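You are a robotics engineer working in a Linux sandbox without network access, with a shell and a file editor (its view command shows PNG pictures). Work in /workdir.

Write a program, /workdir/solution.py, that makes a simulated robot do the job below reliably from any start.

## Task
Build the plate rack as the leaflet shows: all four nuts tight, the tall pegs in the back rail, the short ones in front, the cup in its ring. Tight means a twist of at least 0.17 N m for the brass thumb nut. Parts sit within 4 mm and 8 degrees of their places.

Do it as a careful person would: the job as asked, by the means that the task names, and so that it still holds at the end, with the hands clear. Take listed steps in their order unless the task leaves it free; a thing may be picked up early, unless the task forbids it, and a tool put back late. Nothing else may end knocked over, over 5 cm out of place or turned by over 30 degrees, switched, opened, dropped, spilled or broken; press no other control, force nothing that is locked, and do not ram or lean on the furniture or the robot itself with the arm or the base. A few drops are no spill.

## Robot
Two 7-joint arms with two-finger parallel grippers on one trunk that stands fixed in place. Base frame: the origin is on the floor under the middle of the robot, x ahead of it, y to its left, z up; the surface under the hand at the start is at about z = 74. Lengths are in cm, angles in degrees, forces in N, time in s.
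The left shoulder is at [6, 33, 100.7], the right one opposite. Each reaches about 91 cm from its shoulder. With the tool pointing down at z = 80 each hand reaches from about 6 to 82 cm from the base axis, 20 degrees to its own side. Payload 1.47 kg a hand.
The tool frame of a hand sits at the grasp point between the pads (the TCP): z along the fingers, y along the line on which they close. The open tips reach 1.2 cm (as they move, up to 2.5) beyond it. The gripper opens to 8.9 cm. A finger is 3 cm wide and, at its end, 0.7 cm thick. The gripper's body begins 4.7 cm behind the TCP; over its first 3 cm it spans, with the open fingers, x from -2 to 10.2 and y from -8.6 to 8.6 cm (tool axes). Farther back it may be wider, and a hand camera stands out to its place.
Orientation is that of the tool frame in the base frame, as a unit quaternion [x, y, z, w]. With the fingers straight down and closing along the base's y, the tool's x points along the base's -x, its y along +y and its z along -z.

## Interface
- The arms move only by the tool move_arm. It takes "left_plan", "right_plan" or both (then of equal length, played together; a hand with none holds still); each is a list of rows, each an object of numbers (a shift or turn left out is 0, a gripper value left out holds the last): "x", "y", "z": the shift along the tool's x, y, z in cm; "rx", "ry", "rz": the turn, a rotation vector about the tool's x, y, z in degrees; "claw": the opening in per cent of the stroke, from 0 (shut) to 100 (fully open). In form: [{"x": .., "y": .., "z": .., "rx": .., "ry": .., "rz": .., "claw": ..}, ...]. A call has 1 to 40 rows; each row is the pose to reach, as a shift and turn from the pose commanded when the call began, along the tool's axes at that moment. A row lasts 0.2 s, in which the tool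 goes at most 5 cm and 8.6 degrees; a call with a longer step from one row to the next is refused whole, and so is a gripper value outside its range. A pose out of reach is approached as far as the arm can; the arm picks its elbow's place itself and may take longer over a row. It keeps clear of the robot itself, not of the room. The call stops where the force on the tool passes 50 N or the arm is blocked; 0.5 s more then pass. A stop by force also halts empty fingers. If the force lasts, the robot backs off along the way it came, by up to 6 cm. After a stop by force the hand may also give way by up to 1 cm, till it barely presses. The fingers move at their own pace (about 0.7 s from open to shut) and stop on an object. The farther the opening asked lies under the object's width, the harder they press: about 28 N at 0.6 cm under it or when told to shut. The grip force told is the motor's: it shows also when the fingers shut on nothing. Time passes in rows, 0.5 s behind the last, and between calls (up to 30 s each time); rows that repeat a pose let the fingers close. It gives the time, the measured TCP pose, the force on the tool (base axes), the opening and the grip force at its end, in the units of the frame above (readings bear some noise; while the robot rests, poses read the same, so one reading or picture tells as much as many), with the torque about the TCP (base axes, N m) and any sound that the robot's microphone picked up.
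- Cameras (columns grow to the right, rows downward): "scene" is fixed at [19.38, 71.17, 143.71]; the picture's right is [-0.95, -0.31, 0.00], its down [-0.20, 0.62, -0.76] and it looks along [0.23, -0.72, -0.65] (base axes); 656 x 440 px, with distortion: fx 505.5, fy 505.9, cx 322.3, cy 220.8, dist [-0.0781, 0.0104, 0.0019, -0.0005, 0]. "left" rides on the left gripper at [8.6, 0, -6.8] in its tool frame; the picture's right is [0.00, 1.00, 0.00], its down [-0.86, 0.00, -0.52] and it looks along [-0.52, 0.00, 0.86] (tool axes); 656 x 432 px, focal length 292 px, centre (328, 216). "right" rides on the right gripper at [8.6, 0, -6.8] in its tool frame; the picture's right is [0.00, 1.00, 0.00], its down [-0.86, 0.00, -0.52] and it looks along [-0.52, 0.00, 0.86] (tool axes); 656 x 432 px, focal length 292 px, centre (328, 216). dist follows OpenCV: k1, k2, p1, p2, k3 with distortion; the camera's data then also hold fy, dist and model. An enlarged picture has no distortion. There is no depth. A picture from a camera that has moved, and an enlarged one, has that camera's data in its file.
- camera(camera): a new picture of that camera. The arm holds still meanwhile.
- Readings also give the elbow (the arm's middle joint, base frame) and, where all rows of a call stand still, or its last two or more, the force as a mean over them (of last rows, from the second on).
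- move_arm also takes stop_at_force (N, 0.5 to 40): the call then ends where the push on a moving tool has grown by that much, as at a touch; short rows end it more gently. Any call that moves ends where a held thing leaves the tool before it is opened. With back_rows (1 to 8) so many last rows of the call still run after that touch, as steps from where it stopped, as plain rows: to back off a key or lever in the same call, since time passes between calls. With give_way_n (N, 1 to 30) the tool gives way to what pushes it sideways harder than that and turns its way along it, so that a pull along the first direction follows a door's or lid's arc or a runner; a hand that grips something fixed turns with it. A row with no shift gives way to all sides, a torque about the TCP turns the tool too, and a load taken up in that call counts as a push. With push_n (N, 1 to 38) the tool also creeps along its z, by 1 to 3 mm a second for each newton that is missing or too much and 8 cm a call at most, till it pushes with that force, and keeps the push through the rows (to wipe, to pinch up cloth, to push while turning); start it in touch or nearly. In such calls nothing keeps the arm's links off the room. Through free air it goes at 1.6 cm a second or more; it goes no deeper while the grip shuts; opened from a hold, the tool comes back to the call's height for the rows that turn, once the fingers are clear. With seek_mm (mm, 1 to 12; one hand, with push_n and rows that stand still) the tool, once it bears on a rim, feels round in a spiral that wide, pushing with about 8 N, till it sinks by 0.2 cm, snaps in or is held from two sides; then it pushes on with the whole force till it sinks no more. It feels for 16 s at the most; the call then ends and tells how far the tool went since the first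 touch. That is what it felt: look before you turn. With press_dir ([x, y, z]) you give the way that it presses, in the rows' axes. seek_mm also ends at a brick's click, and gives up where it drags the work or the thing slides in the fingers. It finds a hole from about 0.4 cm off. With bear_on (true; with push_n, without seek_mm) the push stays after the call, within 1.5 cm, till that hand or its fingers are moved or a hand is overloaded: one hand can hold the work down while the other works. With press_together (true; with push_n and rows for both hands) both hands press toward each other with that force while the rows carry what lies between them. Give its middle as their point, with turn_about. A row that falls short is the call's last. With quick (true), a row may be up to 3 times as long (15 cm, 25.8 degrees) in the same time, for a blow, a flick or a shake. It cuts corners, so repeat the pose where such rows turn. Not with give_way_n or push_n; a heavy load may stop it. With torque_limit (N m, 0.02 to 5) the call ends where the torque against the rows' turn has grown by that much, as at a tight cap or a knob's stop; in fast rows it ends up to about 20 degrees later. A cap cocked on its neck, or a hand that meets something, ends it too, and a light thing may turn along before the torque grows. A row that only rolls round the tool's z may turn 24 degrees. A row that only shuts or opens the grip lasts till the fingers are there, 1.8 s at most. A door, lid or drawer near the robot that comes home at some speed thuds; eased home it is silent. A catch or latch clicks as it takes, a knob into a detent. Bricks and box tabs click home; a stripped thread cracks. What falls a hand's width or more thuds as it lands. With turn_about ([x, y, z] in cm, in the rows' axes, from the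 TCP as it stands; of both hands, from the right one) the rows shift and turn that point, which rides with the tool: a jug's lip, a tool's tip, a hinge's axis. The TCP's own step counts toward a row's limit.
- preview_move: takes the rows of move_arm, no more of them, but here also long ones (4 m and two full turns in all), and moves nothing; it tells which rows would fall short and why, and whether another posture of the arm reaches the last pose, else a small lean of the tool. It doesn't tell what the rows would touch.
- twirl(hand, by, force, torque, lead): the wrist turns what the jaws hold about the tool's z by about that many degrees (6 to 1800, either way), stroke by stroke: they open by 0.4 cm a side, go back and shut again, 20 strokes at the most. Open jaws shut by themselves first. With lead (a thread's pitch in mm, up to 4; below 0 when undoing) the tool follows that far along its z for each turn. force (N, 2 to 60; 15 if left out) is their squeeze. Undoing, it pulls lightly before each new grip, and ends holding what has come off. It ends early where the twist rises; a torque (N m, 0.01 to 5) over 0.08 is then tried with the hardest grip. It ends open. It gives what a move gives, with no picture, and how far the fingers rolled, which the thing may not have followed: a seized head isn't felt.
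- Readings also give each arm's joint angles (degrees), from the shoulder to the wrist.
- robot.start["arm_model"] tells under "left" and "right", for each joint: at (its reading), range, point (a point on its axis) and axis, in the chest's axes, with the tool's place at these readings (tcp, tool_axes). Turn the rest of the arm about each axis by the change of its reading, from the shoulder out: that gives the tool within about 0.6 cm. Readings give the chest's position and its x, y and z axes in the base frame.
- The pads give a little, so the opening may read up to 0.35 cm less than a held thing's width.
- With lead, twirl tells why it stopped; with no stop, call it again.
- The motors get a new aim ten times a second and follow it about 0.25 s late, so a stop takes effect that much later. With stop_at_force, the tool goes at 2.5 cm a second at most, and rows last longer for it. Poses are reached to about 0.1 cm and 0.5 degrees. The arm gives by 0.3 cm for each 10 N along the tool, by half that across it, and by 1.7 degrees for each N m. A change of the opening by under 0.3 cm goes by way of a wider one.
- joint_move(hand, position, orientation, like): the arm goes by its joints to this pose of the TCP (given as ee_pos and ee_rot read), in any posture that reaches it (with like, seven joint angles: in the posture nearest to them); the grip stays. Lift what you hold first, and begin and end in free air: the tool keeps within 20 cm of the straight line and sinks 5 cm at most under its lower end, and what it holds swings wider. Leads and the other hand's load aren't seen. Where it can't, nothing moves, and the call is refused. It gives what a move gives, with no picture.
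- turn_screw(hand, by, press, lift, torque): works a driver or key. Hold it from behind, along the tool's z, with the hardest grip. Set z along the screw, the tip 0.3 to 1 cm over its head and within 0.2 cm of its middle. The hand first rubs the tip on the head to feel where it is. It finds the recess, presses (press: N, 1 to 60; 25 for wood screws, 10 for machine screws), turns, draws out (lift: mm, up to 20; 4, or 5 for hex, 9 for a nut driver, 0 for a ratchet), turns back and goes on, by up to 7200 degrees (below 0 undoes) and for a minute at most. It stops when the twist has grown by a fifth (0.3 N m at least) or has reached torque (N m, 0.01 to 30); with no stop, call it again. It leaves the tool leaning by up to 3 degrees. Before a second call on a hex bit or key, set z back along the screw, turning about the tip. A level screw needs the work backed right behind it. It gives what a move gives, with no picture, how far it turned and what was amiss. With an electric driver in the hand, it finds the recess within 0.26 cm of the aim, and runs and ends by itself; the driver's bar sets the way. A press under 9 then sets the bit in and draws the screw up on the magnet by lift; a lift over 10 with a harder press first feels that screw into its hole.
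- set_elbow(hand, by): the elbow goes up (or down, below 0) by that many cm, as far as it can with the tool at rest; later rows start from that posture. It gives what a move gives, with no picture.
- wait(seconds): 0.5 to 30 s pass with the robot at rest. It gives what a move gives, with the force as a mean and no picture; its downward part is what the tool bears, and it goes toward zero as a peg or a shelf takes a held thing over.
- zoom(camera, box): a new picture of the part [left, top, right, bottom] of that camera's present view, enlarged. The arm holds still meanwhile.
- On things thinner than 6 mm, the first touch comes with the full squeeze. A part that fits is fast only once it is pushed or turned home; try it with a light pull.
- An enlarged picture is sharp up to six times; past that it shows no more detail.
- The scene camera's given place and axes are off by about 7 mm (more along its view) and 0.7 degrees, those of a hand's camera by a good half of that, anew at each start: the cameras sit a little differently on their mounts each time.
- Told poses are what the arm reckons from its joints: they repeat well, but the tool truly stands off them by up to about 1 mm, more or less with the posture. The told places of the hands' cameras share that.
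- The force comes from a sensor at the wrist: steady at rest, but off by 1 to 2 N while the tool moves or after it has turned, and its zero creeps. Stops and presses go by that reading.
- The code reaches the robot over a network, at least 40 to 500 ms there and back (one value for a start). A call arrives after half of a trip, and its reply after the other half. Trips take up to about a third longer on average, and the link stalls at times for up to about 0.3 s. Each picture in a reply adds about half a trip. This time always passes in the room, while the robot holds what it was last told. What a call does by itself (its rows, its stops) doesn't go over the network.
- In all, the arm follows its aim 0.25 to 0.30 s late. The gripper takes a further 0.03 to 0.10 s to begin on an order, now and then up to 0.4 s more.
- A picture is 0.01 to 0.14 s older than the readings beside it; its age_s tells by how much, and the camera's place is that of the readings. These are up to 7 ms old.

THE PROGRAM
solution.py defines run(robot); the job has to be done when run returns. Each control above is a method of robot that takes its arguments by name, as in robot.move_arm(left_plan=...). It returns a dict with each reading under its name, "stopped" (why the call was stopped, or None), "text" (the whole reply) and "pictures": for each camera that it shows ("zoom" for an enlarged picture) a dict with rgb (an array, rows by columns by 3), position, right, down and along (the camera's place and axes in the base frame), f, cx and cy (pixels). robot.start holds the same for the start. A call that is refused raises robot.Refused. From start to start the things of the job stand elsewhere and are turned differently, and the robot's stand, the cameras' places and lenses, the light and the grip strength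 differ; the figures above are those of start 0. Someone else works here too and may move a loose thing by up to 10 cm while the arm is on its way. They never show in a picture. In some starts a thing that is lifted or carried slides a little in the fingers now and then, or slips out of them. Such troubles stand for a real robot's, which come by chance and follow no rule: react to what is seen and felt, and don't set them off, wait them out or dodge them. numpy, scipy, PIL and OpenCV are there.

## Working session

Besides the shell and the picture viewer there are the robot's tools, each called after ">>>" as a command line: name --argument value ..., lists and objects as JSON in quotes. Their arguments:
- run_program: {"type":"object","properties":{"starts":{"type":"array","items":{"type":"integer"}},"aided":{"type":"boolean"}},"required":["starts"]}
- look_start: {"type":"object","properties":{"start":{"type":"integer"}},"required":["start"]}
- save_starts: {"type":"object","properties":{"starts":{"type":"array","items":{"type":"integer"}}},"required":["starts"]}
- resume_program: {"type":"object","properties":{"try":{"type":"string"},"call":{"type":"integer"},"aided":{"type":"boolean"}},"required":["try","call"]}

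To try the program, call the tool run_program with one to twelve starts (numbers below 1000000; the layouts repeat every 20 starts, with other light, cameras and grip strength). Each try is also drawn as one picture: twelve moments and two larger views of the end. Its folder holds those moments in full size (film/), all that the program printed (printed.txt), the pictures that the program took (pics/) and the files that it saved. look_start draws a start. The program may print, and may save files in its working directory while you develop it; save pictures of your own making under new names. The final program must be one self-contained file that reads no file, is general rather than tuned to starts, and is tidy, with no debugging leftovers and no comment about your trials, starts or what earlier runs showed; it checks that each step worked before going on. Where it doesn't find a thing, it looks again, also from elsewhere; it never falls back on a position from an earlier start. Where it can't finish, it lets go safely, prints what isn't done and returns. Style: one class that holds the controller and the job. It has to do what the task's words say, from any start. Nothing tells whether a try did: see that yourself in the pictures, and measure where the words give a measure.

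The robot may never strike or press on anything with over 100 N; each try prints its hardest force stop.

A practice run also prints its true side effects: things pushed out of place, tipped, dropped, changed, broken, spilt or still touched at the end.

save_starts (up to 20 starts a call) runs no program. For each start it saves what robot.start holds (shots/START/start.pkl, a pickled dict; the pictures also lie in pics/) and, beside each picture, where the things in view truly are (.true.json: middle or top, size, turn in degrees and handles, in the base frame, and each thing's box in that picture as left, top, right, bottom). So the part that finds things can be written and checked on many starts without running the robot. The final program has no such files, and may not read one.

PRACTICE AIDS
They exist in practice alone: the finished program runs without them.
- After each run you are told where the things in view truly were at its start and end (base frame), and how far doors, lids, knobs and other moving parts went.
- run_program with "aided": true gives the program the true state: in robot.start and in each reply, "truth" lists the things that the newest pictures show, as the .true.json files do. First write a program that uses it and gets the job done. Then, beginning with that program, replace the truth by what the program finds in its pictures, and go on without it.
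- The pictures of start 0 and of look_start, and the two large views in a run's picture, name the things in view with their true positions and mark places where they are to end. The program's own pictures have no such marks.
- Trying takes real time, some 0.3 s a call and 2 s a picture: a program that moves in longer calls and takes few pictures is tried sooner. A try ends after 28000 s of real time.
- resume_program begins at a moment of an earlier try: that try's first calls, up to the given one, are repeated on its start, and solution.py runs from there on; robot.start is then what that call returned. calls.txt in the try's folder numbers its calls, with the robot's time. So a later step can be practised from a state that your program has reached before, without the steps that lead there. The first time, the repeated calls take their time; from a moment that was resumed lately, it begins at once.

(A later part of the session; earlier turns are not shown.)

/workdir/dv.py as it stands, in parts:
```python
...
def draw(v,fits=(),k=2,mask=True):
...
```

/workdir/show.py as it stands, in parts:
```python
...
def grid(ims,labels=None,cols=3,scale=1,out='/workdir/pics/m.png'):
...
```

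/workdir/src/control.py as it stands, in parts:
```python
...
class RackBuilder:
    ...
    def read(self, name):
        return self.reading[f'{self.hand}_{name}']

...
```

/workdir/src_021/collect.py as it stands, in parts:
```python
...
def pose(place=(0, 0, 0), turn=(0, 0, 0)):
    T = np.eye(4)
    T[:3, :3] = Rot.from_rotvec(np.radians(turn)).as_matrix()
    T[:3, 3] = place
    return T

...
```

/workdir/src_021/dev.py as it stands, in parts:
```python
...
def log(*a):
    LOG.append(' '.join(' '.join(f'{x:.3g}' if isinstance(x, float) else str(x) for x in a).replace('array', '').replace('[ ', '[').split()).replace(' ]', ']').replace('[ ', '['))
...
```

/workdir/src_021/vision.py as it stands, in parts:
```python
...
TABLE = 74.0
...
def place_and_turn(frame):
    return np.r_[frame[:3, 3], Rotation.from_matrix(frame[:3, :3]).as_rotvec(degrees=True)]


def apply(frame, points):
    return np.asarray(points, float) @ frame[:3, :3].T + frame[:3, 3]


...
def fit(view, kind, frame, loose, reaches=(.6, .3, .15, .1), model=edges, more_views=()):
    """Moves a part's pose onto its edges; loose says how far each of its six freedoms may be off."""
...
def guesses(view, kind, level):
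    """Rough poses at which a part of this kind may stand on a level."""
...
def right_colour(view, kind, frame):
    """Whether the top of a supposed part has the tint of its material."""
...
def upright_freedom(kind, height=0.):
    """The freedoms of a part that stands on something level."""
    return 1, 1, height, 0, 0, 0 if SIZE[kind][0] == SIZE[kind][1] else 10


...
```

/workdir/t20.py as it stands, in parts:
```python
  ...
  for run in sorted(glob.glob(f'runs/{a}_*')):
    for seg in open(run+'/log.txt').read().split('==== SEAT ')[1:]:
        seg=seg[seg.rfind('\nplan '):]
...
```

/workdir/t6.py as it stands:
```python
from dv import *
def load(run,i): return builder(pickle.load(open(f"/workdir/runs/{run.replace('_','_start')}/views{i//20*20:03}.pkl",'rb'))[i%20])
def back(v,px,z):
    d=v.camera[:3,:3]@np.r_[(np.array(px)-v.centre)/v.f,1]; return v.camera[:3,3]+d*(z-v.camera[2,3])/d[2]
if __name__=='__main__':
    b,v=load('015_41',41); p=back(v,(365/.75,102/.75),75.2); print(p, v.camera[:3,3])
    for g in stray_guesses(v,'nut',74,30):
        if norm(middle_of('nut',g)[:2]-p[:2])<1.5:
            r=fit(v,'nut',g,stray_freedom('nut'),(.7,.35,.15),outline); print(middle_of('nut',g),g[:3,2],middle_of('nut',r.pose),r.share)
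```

View /workdir/pics/m.png

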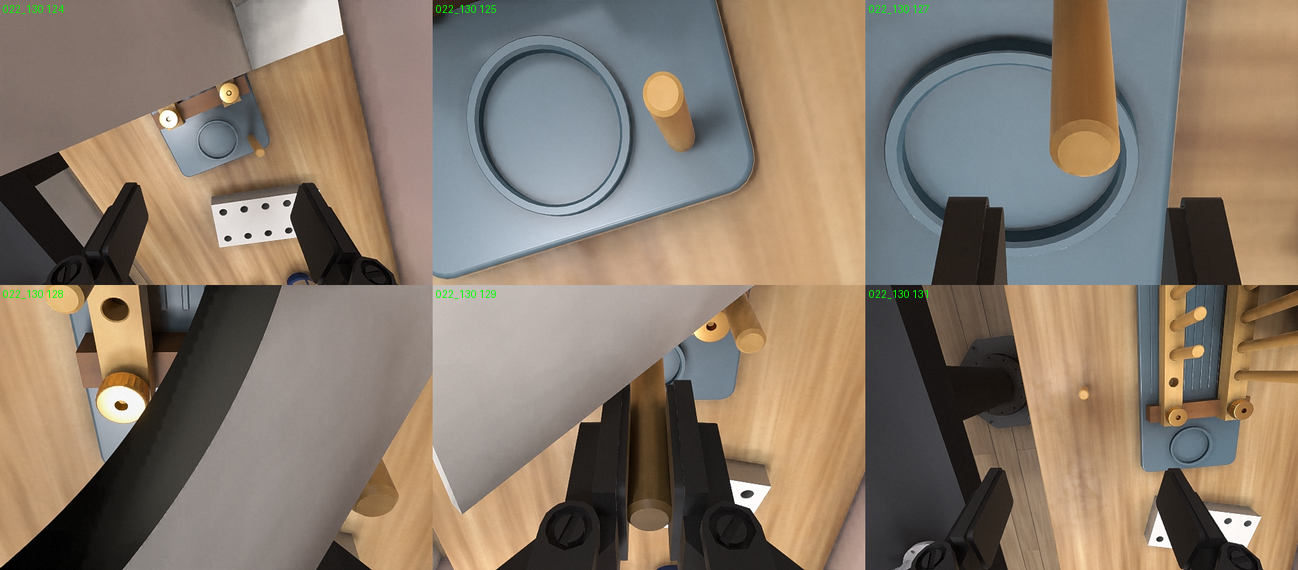

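```bash
cd /workdir && cat > t13.py <<'E'
from t6 import *
import re
ims=[];L=[]
for i in range(1,16):
    b,v=load('022_130',i)
    if b.leaflet is not None or b.workplace is None: continue
    fits=sorted([fit(v,'leaflet',g,upright_freedom('leaflet',1)) for g in guesses(v,'leaflet',TABLE)],key=lambda f:-f.share*f.seen)
    print(i,[(place_and_turn(f.pose)[[0,1,2,5]].round(1).tolist(),round(float(f.share),2),round(float(f.seen),2),bool(right_colour(v,'leaflet',f.pose))) for f in fits[:1]])
    ims.append(draw(v,fits[:1]));L.append(i)
grid(ims[-6:],L[-6:],3,.33)
R=[]
for f in sorted(glob.glob('runs/0[12][8012]*/log.txt')):
    t=open(f).read()
    m=re.findall(r'board \[([^\]]*)\] leaflet \[([^\]]*)\]',t)
    if len(m)<2 or int(f[5:8])<18: continue
    B,Lf=[pose(*np.array(x.split(),float).reshape(2,3)) for x in m[-1]]; L0=np.array(m[0][1].split(),float)
    R.append((f[5:-8].replace('start',''),*apply(inv(Lf)@B,(4,0,0))[:2].round(1),round(norm(L0[:2]-Lf[:2,3]),1),t.split('==== SEAT')[0].count(' V')))
R=np.array(R); print(R[:,1:].astype(float).min(0),np.sort(R[:,1:].astype(float),0)[-3:]); print([tuple(map(str,r)) for r in R if int(r[4])>15])
E
python3 t13.py
```

```text
3 [([67.4, 2.8, 74.8, -90.0], 0.98, 1.0, True)]
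9 [([84.3, 18.6, 73.6, -89.9], 0.97, 0.72, True)]
[ -1.6 -27.    0.   13. ] [[ 5.6 -9.9  1.  16. ]
 [ 5.6 -9.8  1.  16. ]
 [16.6 -9.7 23.2 23. ]]
[('020_117', '-1.5', '-10.1', '0.9', '23'), ('022_134', '0.4', '-11.4', '0.2', '16'), ('022_136', '3.4', '-10.9', '0.1', '16'), ('022_140', '0.2', '-10.2', '0.7', '16'), ('022_143', '4.0', '-12.9', '0.3', '16')]
```

View /workdir/pics/m.png

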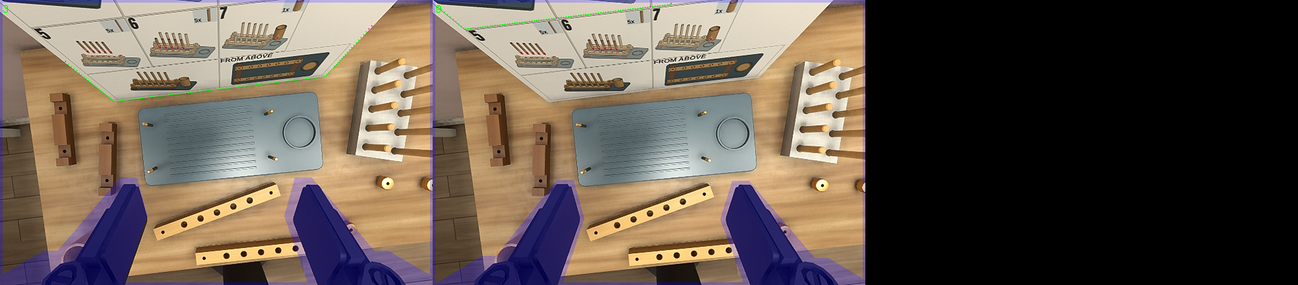

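```bash
cd /workdir && ls && wc -l src/*.py && cat src/vision.py
```

```text
base.py
bench.pkl
bench.py
bench_old.pkl
bshow.py
cal003.pkl
cal008.pkl
ctx.sh
drops.py
dv.py
e1.py
e2.py
e3.py
ed.py
ev.py
exp_drop.py
exp_rec.py
lay.py
lg.py
m1.py
m2.py
m3.py
mk.py
mkbench.py
mont.py
mv.py
p1.py
p2.py
p3.py
pics
runs
seg.sh
shots
show.py
solution.py
src
src_013
src_016
src_018
src_021
st.py
start0
t1.py
t10.py
t11.py
t12.py
t13.py
t14.py
t15.py
t16.py
t17.py
t18.py
t19.py
t2.py
t20.py
t3.py
t4.py
t5.py
t6.py
t7.py
t8.py
t9.py
util.py
  102 src/collect.py
 1094 src/control.py
   65 src/dev.py
  524 src/vision.py
 1785 total
"""Builds the plate rack: bearers, rails, nuts, tall pegs, short pegs, cup.

Lengths are in cm, angles in degrees.  A pose is a 4 x 4 matrix; a part's own frame has its origin
under the part's middle and x along its length.  A stance is (x, y, z, yaw, tilt) of a hand: yaw is
the heading of its camera side, and tilt leans the fingers toward that side.
"""
from contextlib import suppress
from functools import cache
from itertools import combinations, pairwise, product
from types import SimpleNamespace as Record

import cv2
import numpy as np
from numpy.linalg import inv, norm
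from scipy.ndimage import gaussian_filter1d
from scipy.optimize import least_squares
from scipy.spatial import cKDTree
from scipy.spatial.transform import Rotation

# The kit.  The board's origin lies amid its four studs, with x toward the ring.
TABLE = 74.0
BOARD_TOP, NOTCH_FLOOR, STUD_TOP = 1.2, 1.2, 5.5
STUD_X, STUD_Y, BOARD_MIDDLE = 11.2, 4.2, 4.0
RING_X, RING_TOP, RING_RADIUS = 17.6, 1.8, 3.27
PEG_HOLES, PEG_HOLE_DEPTH = (-6.8, -3.4, 0.0, 3.4, 6.8), 1.65
STAND_SLOTS, STAND_ROWS, STAND_FLOOR = (-7.2, -3.6, 0.0, 3.6, 7.2), {'tall peg': -2.8, 'short peg': 2.8}, 0.4
SIZE = {'board': (35.4, 15.4, 1.2), 'stand': (18.0, 9.0, 2.6), 'bearer': (14.0, 2.4, 2.0),
        'rail': (25.6, 2.4, 2.0), 'nut': (2.4, 2.4, 1.47), 'cup': (5.6, 5.6, 9.0),
        'tall peg': (1.2, 1.2, 11.5), 'short peg': (1.2, 1.2, 7.0), 'stud': (0.6, 0.6, STUD_TOP),
        'leaflet': (42.2, 11.0, 29.5), 'peg top': (1.2, 1.2, 0),
        'frame': (25.6, 10.8, 4.4), 'rack': (25.6, 10.8, 5.87)}  # the board with its rails on; with its nuts too
RAIL_SEATS = [(0, y, BOARD_TOP + NOTCH_FLOOR) for y in (STUD_Y, -STUD_Y)]
NUT_SEATS = [(x, y, SIZE['frame'][2]) for y in (-STUD_Y, STUD_Y) for x in (-STUD_X, STUD_X)]
LEAFLET_LEAN = 0.268
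NOTCH_SIDES, KNURL_RADIUS, COLLAR_RADIUS, COLLAR_HEIGHT = (2.96, 5.44), 1.28, .8, .5
BARS, PEGS = ('bearer', 'rail'), ('tall peg', 'short peg')

# How the colour inside an edge differs from that outside.
DARK, BLUE, WARM, PALE, ANY = (-.7, -.6, -.3), (-1, 0, 1), (1, 0, -1), (0, .3, .9), (0, 0, 0)
BOARD_COLOUR = (1, 1.13, 1.15)


def pose(place=(0, 0, 0), turn=(0, 0, 0)):
    result = np.eye(4)
    result[:3, :3] = Rotation.from_rotvec(np.radians(turn)).as_matrix()
    result[:3, 3] = place
    return result


def place_and_turn(frame):
    return np.r_[frame[:3, 3], Rotation.from_matrix(frame[:3, :3]).as_rotvec(degrees=True)]


def apply(frame, points):
    return np.asarray(points, float) @ frame[:3, :3].T + frame[:3, 3]


def heading(vector):
    return np.degrees(np.arctan2(vector[1], vector[0]))


def wrap(angle, period=360):
    return (angle + period / 2) % period - period / 2


def tool_pose(stance):
    return pose(stance[:3], (0, 0, stance[3])) @ np.diag([1., -1, -1, 1]) @ pose(turn=(0, stance[4], 0))


def middle_of(kind, frame):
    return apply(frame, (0, 0, SIZE[kind][2] / 2))


def top_of(kind, frame):
    return apply(frame, hull(kind))[:, 2].max()


def upright(frame):
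    return frame[2, 2] > .97


def long_heading(kind, frame):
    """The heading along which a part lies."""
    return heading(frame[:, 0 if kind in BARS or abs(frame[2, 2]) > .97 else 2])


def turned(kind, frame, turn):
    """A part's pose, turned about its middle."""
    return frame @ pose((0, 0, SIZE[kind][2] / 2), turn) @ pose((0, 0, -SIZE[kind][2] / 2))


def corners(xs, ys, zs):
    return np.array(list(product(xs, ys, zs)), float)


def finger_reach(opening):
    """How far the fingertips stand beyond the TCP."""
    return np.interp(opening, (0, 2.5, 4.5, 6.5, 8.9), (2.5, 2.5, 2.35, 2.0, 1.2))


@cache
def hull(kind):
    """Points round a part, in its own frame."""
    length, width, height = SIZE[kind]
    if kind == 'board':
        top = corners(np.linspace(-length, length, 45) / 2, np.linspace(-width, width, 20) / 2, (height,))
        return np.vstack([top + (BOARD_MIDDLE, 0, 0), circle((RING_X, 0, RING_TOP), RING_RADIUS, ANY)[:, :3]])
    if length != width:
        return corners(np.linspace(-.5, .5, int(length)) * length, np.linspace(-.5, .5, 4) * width, np.linspace(0, height, 4))
    levels = np.linspace(0, height, int(height) + 2)
    return np.vstack([circle((0, 0, z), width / 2, ANY, 8 + 4 * int(width)) for z in levels])[:, :3]


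# Edge models: each row is a point, the edge's direction (inside to its left) and a colour cue.

def circle(middle, radius, cue, count=24):
    angle = np.arange(count) * 2 * np.pi / count
    cos, sin, zero = np.cos(angle), np.sin(angle), 0 * angle
    return np.c_[np.c_[cos, sin, zero] * radius + middle, -sin, cos, zero, np.tile(cue, (count, 1))]


def line(start, end, cue, step=0.5, spare=0.2):
    way = np.subtract(end, start)
    length = norm(way)
    along = np.linspace(spare, length - spare, max(2, int(length / step)))[:, None]
    return np.c_[start + along * way / length, np.tile(np.r_[way / length, cue], (len(along), 1))]


def rectangle(x0, x1, half, z, cue, step=0.5, spare=0.3):
    ends = [(x0, -half, z), (x1, -half, z), (x1, half, z), (x0, half, z)]
    return np.vstack([line(ends[i - 1], ends[i], cue, step, spare) for i in range(4)])


def flanks(x, y, radius, z0, z1, eye, cue, step=0.3):
    """The two sides and the near half of the foot of an upright cylinder, as seen from the eye."""
    toward = eye[:2] - (x, y)
    if norm(toward) < 3 * radius:
        return np.empty((0, 9))
    facing, half = np.radians(heading(toward)), np.arccos(radius / norm(toward))
    right, left = [(x + radius * np.cos(a), y + radius * np.sin(a)) for a in (facing + half, facing - half)]
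    foot = circle((x, y, z0), radius, cue, 60 if radius == .6 else 16)
    return np.vstack([line((*right, z0), (*right, z1), cue, step), line((*left, z1), (*left, z0), cue, step),
                      foot[(foot[:, :2] - (x, y)) @ toward > .3 * radius * norm(toward)]])


def moved_model(model, frame):
    return np.c_[apply(frame, model[:, :3]), model[:, 3:6] @ frame[:3, :3].T, model[:, 6:]]


def edges(kind, eye):
    """The edges by which a part is known, as seen from the eye (both in the part's frame)."""
    length, width, height = SIZE[kind]
    if kind == 'rail':
        parts = [circle((x, 0, height - .05), .64, DARK) for x in PEG_HOLES]
        parts += [circle((x, 0, height), .35, DARK, 16) for x in (-STUD_X, STUD_X)]
        parts += [rectangle(-length / 2, length / 2, width / 2, height, ANY, 1)]
    elif kind == 'frame':
        parts = [moved_model(part, pose(seat)) for seat in RAIL_SEATS for part in edges('rail', eye)]
    elif kind == 'rack':
        parts = [part[abs(part[:, 0]) < STUD_X - 2.5] for part in edges('frame', eye)]
        parts += [moved_model(part, pose(seat)) for seat in NUT_SEATS for part in edges('nut', eye)]
        parts += [circle((RING_X, 0, RING_TOP), RING_RADIUS, ANY)]
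    elif kind == 'bearer':
        holes = np.vstack([circle((x, 0, NOTCH_FLOOR), .35, DARK, 32) for x in (-STUD_Y, STUD_Y)])
        leaves_notch = holes[:, 0] + (eye[0] - holes[:, 0]) * (height - NOTCH_FLOOR) / (eye[2] - NOTCH_FLOOR)
        parts = [holes[abs(abs(leaves_notch) - STUD_Y) < 1.1]]
        parts += [rectangle(a, b, width / 2, height, ANY, .35) for a, b in ((-7, -5.44), (-2.96, 2.96), (5.44, 7))]
    elif kind == 'nut':
        parts = [circle((0, 0, height), .33, DARK), circle((0, 0, height - .05), 1.15, ANY, 32)]
    elif kind == 'cup':
        parts = [circle((0, 0, height), 2.4, DARK, 40), circle((0, 0, height), 2.8, ANY),
                 flanks(0, 0, 2.8, 0, height, eye, ANY, 1)]
    elif kind == 'stand':
        parts = [rectangle(-length / 2, length / 2, width / 2, height, PALE)]
    elif kind == 'leaflet':
        up = np.array([0, LEAFLET_LEAN, 1]) * 12
        left, right = np.array([[-length / 2, 0, 0], [length / 2, 0, 0]])
        parts = [line(left + up, left, PALE), line(left, right, PALE), line(right, right + up, PALE)]
    elif kind == 'board':
        parts = [rectangle(BOARD_MIDDLE - length / 2, BOARD_MIDDLE + length / 2, width / 2, height, BLUE, 1, 1.8),
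                 circle((RING_X, 0, RING_TOP), RING_RADIUS, ANY)]
        parts += [flanks(x, y, .28, BOARD_TOP, STUD_TOP, eye, WARM)
                  for x, y in product((-STUD_X, STUD_X), (-STUD_Y, STUD_Y))]
    elif kind == 'peg top':
        parts = [circle((0, 0, -.06), .56, ANY, 48)]
    else:
        parts = [circle((0, 0, height - .1), .6, ANY, 48), flanks(0, 0, .6, .1, height, eye, WARM, .6)]
    return parts


def cylinder(radius, z0, z1, eye):
    """The outline of a cylinder round the z axis."""
    toward = eye[:2] / norm(eye[:2])
    parts = []
    for z, faces_eye in ((z0, eye[2] < z0), (z1, eye[2] > z1)):
        rim = circle((0, 0, z), radius, ANY, 56 if z1 - z0 > 2 else 32)
        parts.append(rim[rim[:, :2] @ toward * (-1 if faces_eye else 1) > .55 * radius])
    for side in (-1, 1):
        angle = np.radians(heading(toward)) + side * np.arccos(min(1, radius / norm(eye[:2])))
        x, y = radius * np.cos(angle), radius * np.sin(angle)
        parts.append(line((x, y, z0), (x, y, z1), ANY, (z1 - z0) / 16))
    return parts


def prism(profile, half, eye):
    """The edges that a bar shows; its profile runs from its foot over its top, toward greater x."""
    ends = [((x, -half, z), (x, half, z)) for x, z in profile]
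    ends += [((x0, y, z0), (x1, y, z1)) for (x0, z0), (x1, z1) in pairwise(profile + profile[:1]) for y in (-half, half)]
    model = np.vstack([line(a, b, ANY, np.sqrt(norm(np.subtract(b, a))) / 3.5) for a, b in ends])
    sight = eye - model[:, :3]
    x, y, z = (model[:, :3] + np.multiply.outer((.05, .2, .5, 1, 1.7), sight / norm(sight, axis=1, keepdims=True))).T
    inside = (abs(y) < half) & (z > 0) & (z < np.interp(x, *zip(*profile)))
    return [model[~inside.any(axis=1)]]


def outline(kind, eye):
    """Like edges, but for a part that may lie any way up."""
    length, width, height = SIZE[kind]
    slant = (eye[2] - height / 2) / norm(eye)
    if kind in BARS:
        inner, outer = NOTCH_SIDES
        side = [(length / 2, 0), (length / 2, height)]
        if kind == 'bearer':
            side += [(outer, height), (outer, NOTCH_FLOOR), (inner, NOTCH_FLOOR), (inner, height)]
        parts = prism([(-x, z) for x, z in side] + side[::-1], width / 2, eye)
        if kind == 'rail' and slant > .2:
            parts += [circle((x, 0, height), .64, ANY, 10) for x in PEG_HOLES]
        if slant < -.4:
            parts += [circle((side * (length / 2 - (1.6 if kind == 'rail' else 2.8)), 0, 0), .35, ANY, 10) for side in (-1, 1)]
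    elif kind == 'nut' and abs(slant) > .72:
        face = ((height, .33), (height - .05, 1.17)) if slant > 0 else ((0, .43), (0, COLLAR_RADIUS))
        parts = cylinder(width / 2, COLLAR_HEIGHT, height, eye)[:2] + [circle((0, 0, z), radius, ANY) for z, radius in face]
    elif kind == 'nut':
        model = np.vstack(cylinder(KNURL_RADIUS, COLLAR_HEIGHT, height, eye))
        under_collar = (model[:, 2] == COLLAR_HEIGHT) & (abs(model[:, :2] @ eye[:2]) > .9 * norm(eye[:2]))
        model = np.vstack([model[~under_collar], cylinder(COLLAR_RADIUS, 0, COLLAR_HEIGHT, eye)[0]])
        model[:, 3:6] *= np.sign(np.cross(model[:, 3:6], (0, 0, 1) - model[:, :3]) @ eye)[:, None]
        parts = [model + np.r_[np.zeros(6), WARM]]
        if abs(slant) > .45:
            parts += [circle((0, 0, height * (slant > 0)), .35, np.sign(slant) * np.array(DARK))]
    elif kind in PEGS and eye[2] > 1.5 * norm(eye[:2]):
        parts = cylinder(width / 2, 2, height, eye)[1:]  # its foot may stand in a hole
    else:
        parts = cylinder(width / 2, 0, height, eye)
        if kind == 'cup' and slant > .2:
            parts += [circle((0, 0, height), 2.4, ANY, 32)]
    return parts


def project(view, points):
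    local = apply(inv(view.camera), points)
    return view.centre + view.f * local[..., :2] / np.maximum(local[..., 2:], .5)


def colours(image, pixels):
    pixels = pixels.astype(np.float32)
    return cv2.remap(image, pixels[..., 0], pixels[..., 1], cv2.INTER_LINEAR, borderMode=cv2.BORDER_REPLICATE)


def cover(view, points):
    """Marks what lies behind these points as hidden."""
    outline = cv2.convexHull(np.clip(project(view, points), -2e4, 2e4).astype(np.int32))
    cv2.fillConvexPoly(view.clear, outline, 0)


def shown(view, pixels):
    height, width = view.clear.shape
    u, v = np.moveaxis(np.clip(pixels + .5, 0, (width - 1, height - 1)).astype(int), -1, 0)
    return view.clear[v, u] > 0


def make_view(picture, tool, mount, opening):
    rgb = picture['rgb'].astype(np.float32)
    view = Record(rgb=rgb, tool=tool, camera=tool @ mount, f=picture['f'],
                  centre=np.array([picture['cx'], picture['cy']]) - .5, clear=np.zeros(rgb.shape[:2], np.uint8))
    view.clear[4:-4, 4:-4] = 1
    tip, inner = finger_reach(opening), opening / 2 - .15
    for side in (-1, 1):
        pad = np.vstack([corners((-1.6, 1.6), (inner, inner + .9), (tip,)),
                         corners((-1.6, 1.6), (inner, inner + 1.5), (tip - 4,))])
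        link = np.vstack([corners((-1.6, 1.6), (inner, inner + 2), (tip - 4,)),
                          corners((-1.9, 1.9), (1, inner + 4.5), (tip - 7, -8))])
        for points in (pad, link):
            cover(view, apply(tool, points * (1, side, 1)))
    return view


def vivid(view):
    """The view with stronger colours and weaker shadows and glints."""
    tones = np.log(view.rgb + 8)
    grey = tones.mean(axis=2, keepdims=True)
    rgb = 100 + 40 * (grey - 4.7) + 250 * cv2.GaussianBlur(tones - grey, (0, 0), .8)
    return Record(**{**vars(view), 'rgb': np.maximum(rgb, 0)})


def match_edges(view, model, frame, reach):
    """Seeks each model edge in the picture, up to reach cm across it."""
    points = apply(frame, model[:, :3])
    pixels = project(view, points)
    seen = shown(view, pixels)
    if seen.sum() < 8:
        return None
    model, points, pixels = model[seen], points[seen], pixels[seen]
    tangent = project(view, points + .01 * model[:, 3:6] @ frame[:3, :3].T) - pixels
    tangent /= norm(tangent, axis=1, keepdims=True) + 1e-12
    inward = tangent[:, ::-1] * (1, -1)
    scale = view.f / apply(inv(view.camera), points)[:, 2]
    span = np.maximum(reach * scale, 2.5)
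    blur = max(.6, .012 * np.median(scale), np.median(span) / 12)
    step = blur / 1.5
    count = int(np.percentile(span, 80) / step) + 5
    offsets = np.arange(-count, count + 1) * step
    across = pixels[:, None] + offsets[:, None] * inward[:, None]
    lanes = np.array([colours(view.rgb, across + s * blur * tangent[:, None]) for s in (-2, -1, 0, 1, 2)])
    lanes *= 3.8 / (lanes.mean(axis=(0, 2, 3), keepdims=True) + 30)
    slope = gaussian_filter1d(lanes.mean(axis=0), 1.5, axis=1, order=1)
    slope_along = gaussian_filter1d(lanes[3:].sum(axis=0) - lanes[:2].sum(axis=0), 1.5, axis=1) / 9
    cue = model[:, 6:]
    strength = np.where(cue.any(axis=1, keepdims=True), np.einsum('nkc,nc->nk', slope, cue), norm(slope, axis=2))
    before, here, after = strength[:, :-2], strength[:, 1:-1], strength[:, 2:]
    window = np.maximum(1 - (offsets[1:-1] / (1.2 * span[:, None])) ** 2, 0)
    merit = here * window * (here > before) * (here >= after)
    best = np.arange(len(model)), merit.argmax(axis=1)
    bend = np.minimum(before[best] - 2 * here[best] + after[best], -1e-9)
    shift = offsets[1:-1][best[1]] + step * np.clip((before[best] - after[best]) / (2 * bend), -1, 1)
    shift += np.clip(slope[best].mean(axis=1), -.7, .7)  # light bleeds over an edge's dark side
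    parallel = abs(np.sum(slope[best] * slope_along[best], axis=1)) < .45 * np.sum(slope[best] ** 2, axis=1)
    return Record(view=view, points=model[:, :3], pixels=pixels + shift[:, None] * inward, inward=inward, scale=scale,
                  weight=np.clip((merit[best] - .025) / .06, 0, 1) * np.where(parallel, 1, .15), seen=seen)


def misfit(match, frame):
    """How far the matched edges lie from the model's, in pixels."""
    return np.sum((match.pixels - project(match.view, apply(frame, match.points))) * match.inward, axis=1)


def fit(view, kind, frame, loose, reaches=(.6, .3, .15, .1), model=edges, more_views=()):
    """Moves a part's pose onto its edges; loose says how far each of its six freedoms may be off."""
    basis, pivot = np.diag(loose)[np.nonzero(loose)], pose((0, 0, SIZE[kind][2] / (1 if model is edges else 2)))
    change = np.zeros(len(basis))

    def moved(amounts):
        return frame @ pivot @ pose(*(amounts @ basis).reshape(2, 3)) @ inv(pivot)

    def errors(amounts):
        return np.concatenate([misfit(match, moved(amounts)) for match in matches])

    for reach in reaches:
        now = moved(change)
        matches = [match_edges(one, np.vstack(model(kind, apply(inv(now), one.camera[:3, 3]))), now, reach)
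                   for one in (view, *more_views)]
        if None in matches:
            return Record(pose=frame, share=0, met=0, seen=0, match=None)
        scale, weight = np.hstack([(match.scale, match.weight) for match in matches])
        noise = np.hypot(.4, (.025 if model is edges and kind != 'peg top' else .04) * scale)
        for narrowing in (1, .6, .35):
            error = errors(change)
            slopes = np.column_stack([(error - errors(change + 1e-3 * unit)) * 1e3 for unit in np.eye(len(basis))])
            limit = np.maximum(narrowing * reach * scale, noise)
            weighted = slopes.T * weight / (1 + (error / limit) ** 2) ** 2 / (2 * limit) ** 2
            change += np.linalg.solve(weighted @ slopes + np.eye(len(basis)), weighted @ error - change)
    good = (abs(errors(change)) < 2.5 * noise) & (weight > .2)
    matches[0].good = good[:len(matches[0].points)]
    return Record(pose=moved(change), share=good.mean(), met=good.sum(), match=matches[0],
                  seen=min(match.seen.mean() for match in matches))


def plan_slopes(view, z, cue, cell, blur):
    """The picture laid onto a level: the places of its cells and the cue's slope, as complex numbers up to 1.

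    Without a cue the slope is squared, so that it is the same whichever side of an edge is the brighter.
    """
    height = view.camera[2, 3] - z
    middle, radius = view.camera[:2, 3] + view.camera[:2, 2] * height, min(45, (1.5 if any(cue) else .9) * height)
    span = np.arange(-radius, radius, cell)
    places = np.stack(np.broadcast_arrays(middle[0] + span, middle[1] + span[:, None], z), axis=-1)
    pixels = project(view, places)
    down, across = np.gradient(cv2.GaussianBlur(np.log(colours(view.rgb, pixels) + 20), (0, 0), blur), axis=(0, 1))
    slope = (across + 1j * down) * 2.5 * blur
    slope, faint = (slope @ np.float32(cue), .08) if any(cue) else (np.mean(slope ** 2, axis=2), .012)
    return places, slope / (abs(slope) + faint) * shown(view, pixels)


def outline_score(slope, model, cell):
    """How well the slopes point into an outline, for each place of it."""
    half = int(abs(model[:, :2]).max() / cell) + 2
    kernel = np.zeros((2 * half + 1, 2 * half + 1), np.complex64)
    column, row = np.round(model[:, :2].T / cell).astype(int) + half
    np.add.at(kernel, (row, column), (1j * model[:, 3] - model[:, 4]) ** (1 if model[0, 6:].any() else 2) / len(model))
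    return sum(cv2.filter2D(part(slope), -1, part(kernel), borderType=cv2.BORDER_CONSTANT) for part in (np.real, np.imag))


def peaks(score, least, apart):
    found = np.argwhere((score > least) & (score >= cv2.dilate(score, np.ones((apart, apart)))))
    return sorted(map(tuple, found), key=lambda cell: -score[cell])


def rounds(view, z, radius, cue=DARK):
    """Middles of round things on a level, the clearest first."""
    cell = .09 if radius < 1 else .14
    places, slope = plan_slopes(view, z, cue, cell, 1.2)
    score = outline_score(slope, circle((0, 0, 0), radius, cue, 96), cell)
    return [places[at] for at in peaks(score, .5 if any(cue) else .25, 9)[:40]]


def outlines(view, model, yaws, level=TABLE, cell=.35, count=4):
    """Poses on a level at which a flat outline may lie."""
    places, slope = plan_slopes(view, level + model[0, 2], model[0, 6:], cell, 1.3)
    scores = [outline_score(slope, moved_model(model, pose(turn=(0, 0, yaw))), cell) for yaw in yaws]
    best = np.take(yaws, np.argmax(scores, axis=0))
    return [pose((*places[at][:2], level), (0, 0, best[at]))
            for at in peaks(np.max(scores, axis=0), .3, int(3.2 / cell))[:count]]


def guesses(view, kind, level):
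    """Rough poses at which a part of this kind may stand on a level."""
    length, width, height = SIZE[kind]
    if kind == 'leaflet':
        foot = line((-length / 2, 0, 0), (length / 2, 0, 0), PALE, .3)
        return [frame @ pose((x, 0, 0)) for frame in outlines(view, foot, range(-120, -58, 2)) for x in range(-9, 10)]
    if kind in ('board', 'stand'):
        top = rectangle(-length / 2, length / 2, width / 2, height, BLUE if kind == 'board' else PALE, .3)
        origin = pose((-BOARD_MIDDLE if kind == 'board' else 0, 0, 0))
        return [frame @ pose(turn=(0, 0, yaw)) @ origin
                for frame in outlines(view, top, range(0, 180, 3)) for yaw in (0, 180)]
    if kind in ('nut', 'cup'):
        return [pose((x, y, level)) for x, y, _ in rounds(view, level + height, .33 if kind == 'nut' else 2.4)]
    z, radius, apart = (height, .64, 13.6) if kind == 'rail' else (NOTCH_FLOOR, .35, 2 * STUD_Y)
    return [pose((*(a + b)[:2] / 2, level), (0, 0, heading(b - a)))
            for a, b in combinations(rounds(view, level + z, radius), 2) if abs(norm(b - a) / apart - 1) < .05]


def stray_guesses(view, kind, level, count):
    """Rough poses at which a part of this kind may lie on a level, any way up."""
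    _, width, height = SIZE[kind]
    if kind in PEGS:
        standing = [pose((x, y, level)) for x, y, _ in rounds(view, level + height, .56, ANY)[:count]]
    else:
        standing = guesses(view, kind, level)[:2 * count]
    lying = turned(kind, pose((0, 0, (width - height) / 2)), (90, 0, 0) if kind in BARS else (0, 90, 0))
    shape = moved_model(np.vstack(outline(kind, apply(inv(lying), (0, 0, 99)))), lying)
    shape[:, 2] = width / 2
    found = outlines(view, shape, range(0, 360 if kind in ('nut', 'bearer') else 180, 10 if kind == 'nut' else 3), level,
                     .15 if kind in PEGS + ('nut',) else .25, count)
    turns = [(roll, 0, 0) for roll in range(0, 360, 45)] if kind in BARS else \
        [(0, pitch, 0) for pitch in ((0, -12, 12, -24, 24) if kind in PEGS else (0, -40, 140, 180))]
    return (standing + [turned(kind, frame, (0, 180, 0)) for frame in standing if kind in ('nut', 'bearer')] +
            [turned(kind, frame @ lying, turn) for frame in found for turn in turns])


def look_alikes(kind, frame):
    """Other poses in which a part would show about the same outline."""
    if kind != 'nut':
        return [turned(kind, frame, (180, 0, 0))] * (kind not in PEGS)
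    rests = [(0, 0), (0, 180), *product(range(0, 360, 30), (45, 90))]
    return [turned(kind, pose(middle_of(kind, frame) - (0, 0, SIZE[kind][2] / 2), (0, 0, yaw)), (0, pitch, 0))
            for yaw, pitch in rests]


def warm_coloured(view, kind, frame):
    """Whether a supposed stray part looks like wood or brass all along."""
    spots = apply(frame, np.vstack(outline(kind, apply(inv(frame), view.camera[:3, 3])))[:, :3])
    red, _, blue = colours(view.rgb, project(view, .8 * spots + .2 * middle_of(kind, frame))[None])[0].T + 1
    view.tint = np.percentile(blue / red, 25 if kind == 'nut' else 60)  #D
    warm = np.percentile(blue / red, 15) < .85 if kind == 'nut' else np.percentile(blue / red, 60) < .72
    return warm and np.median(red) > (.25 if kind == 'bearer' else .5) * np.median(view.rgb[..., 0])


def right_colour(view, kind, frame):
    """Whether the top of a supposed part has the tint of its material."""
    radius, least, most = {'nut': (.75, (.72, .2), (1.1, 1.1)), 'cup': (2.6, (.6, .2), (1, .8)),
                           'leaflet': (0, (.82, .68), (1.2, 1.3))}.get(kind, (1, 0, 9))
    spots = line((-15, .3, 1.1), (15, .3, 1.1), ANY) if kind == 'leaflet' else circle((0, 0, SIZE[kind][2]), radius, ANY)
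    pixels = project(view, apply(frame, spots[:, :3]))
    colour = np.median(colours(view.rgb, pixels[None])[0], axis=0) + 1
    return np.all(colour[1:] / colour[0] > least) and np.all(colour[1:] / colour[0] < most)


def upright_freedom(kind, height=0.):
    """The freedoms of a part that stands on something level."""
    return 1, 1, height, 0, 0, 0 if SIZE[kind][0] == SIZE[kind][1] else 10


def stray_freedom(kind, scale=1.):
    return np.multiply((.6, .6, .6, 8, 4, 4) if kind in BARS else (.6, .6, .6, 6, 6, 0), scale * (1 + (kind == 'cup')))


def convincing(kind, result, seen=.5, expected=False):
    """Whether enough edges were in view and were met; less will do for a part that is expected there."""
    return result.seen > seen and result.share > CONVINCING_SHARE[kind] - .12 * expected


def detect(view, kind, level=TABLE, height_doubt=0.):
    """Poses of all parts of a kind that the view shows, the clearest first."""
    fits = [fit(view, kind, guess, upright_freedom(kind, height_doubt)) for guess in guesses(view, kind, level)]
    found = []
    for one in sorted(fits, key=lambda one: -one.share * one.seen):
        apart = all(norm(one.pose[:2, 3] - other[:2, 3]) > .9 * SIZE[kind][1] for other in found)
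        if apart and convincing(kind, one) and right_colour(view, kind, one.pose):
            found.append(pose((*one.pose[:2, 3], level), (0, 0, heading(one.pose[:, 0]))))
    return found


CONVINCING_SHARE = {'board': .62, 'stand': .55, 'leaflet': .86, 'bearer': .76, 'rail': .76, 'nut': .78, 'cup': .76,
                    'frame': .7, 'rack': .7, 'peg top': .62, 'tall peg': .8, 'short peg': .8, 'stray': .76}
NOMINAL_MOUNT = pose((8.65, 0, -6.76), (0, -31.13, 0)) @ pose(turn=(0, 0, 90))


def refine_mount(mount, sightings, rails):
    """Solves for a camera's mount and the rails' poses from pairs of a rail's number and its matched edges."""
    def unpack(values):
        return (mount @ pose(values[:3], values[3:6]),
                [rail @ pose((x, y, 0), (0, 0, yaw)) for rail, (x, y, yaw) in zip(rails, values[6:].reshape(-1, 3))])

    def errors(values):
        trial_mount, trial_rails = unpack(values)
        result = []
        for number, match in sightings:
            match.view.camera = match.view.tool @ trial_mount
            result.append((misfit(match, trial_rails[number]) / match.scale)[match.good])
        return np.concatenate(result + [values[:6] * .3])

    solution = least_squares(errors, np.zeros(6 + 3 * len(rails)), loss='soft_l1', f_scale=.05)
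    return (*unpack(solution.x), solution.fun[:-6].std())
```

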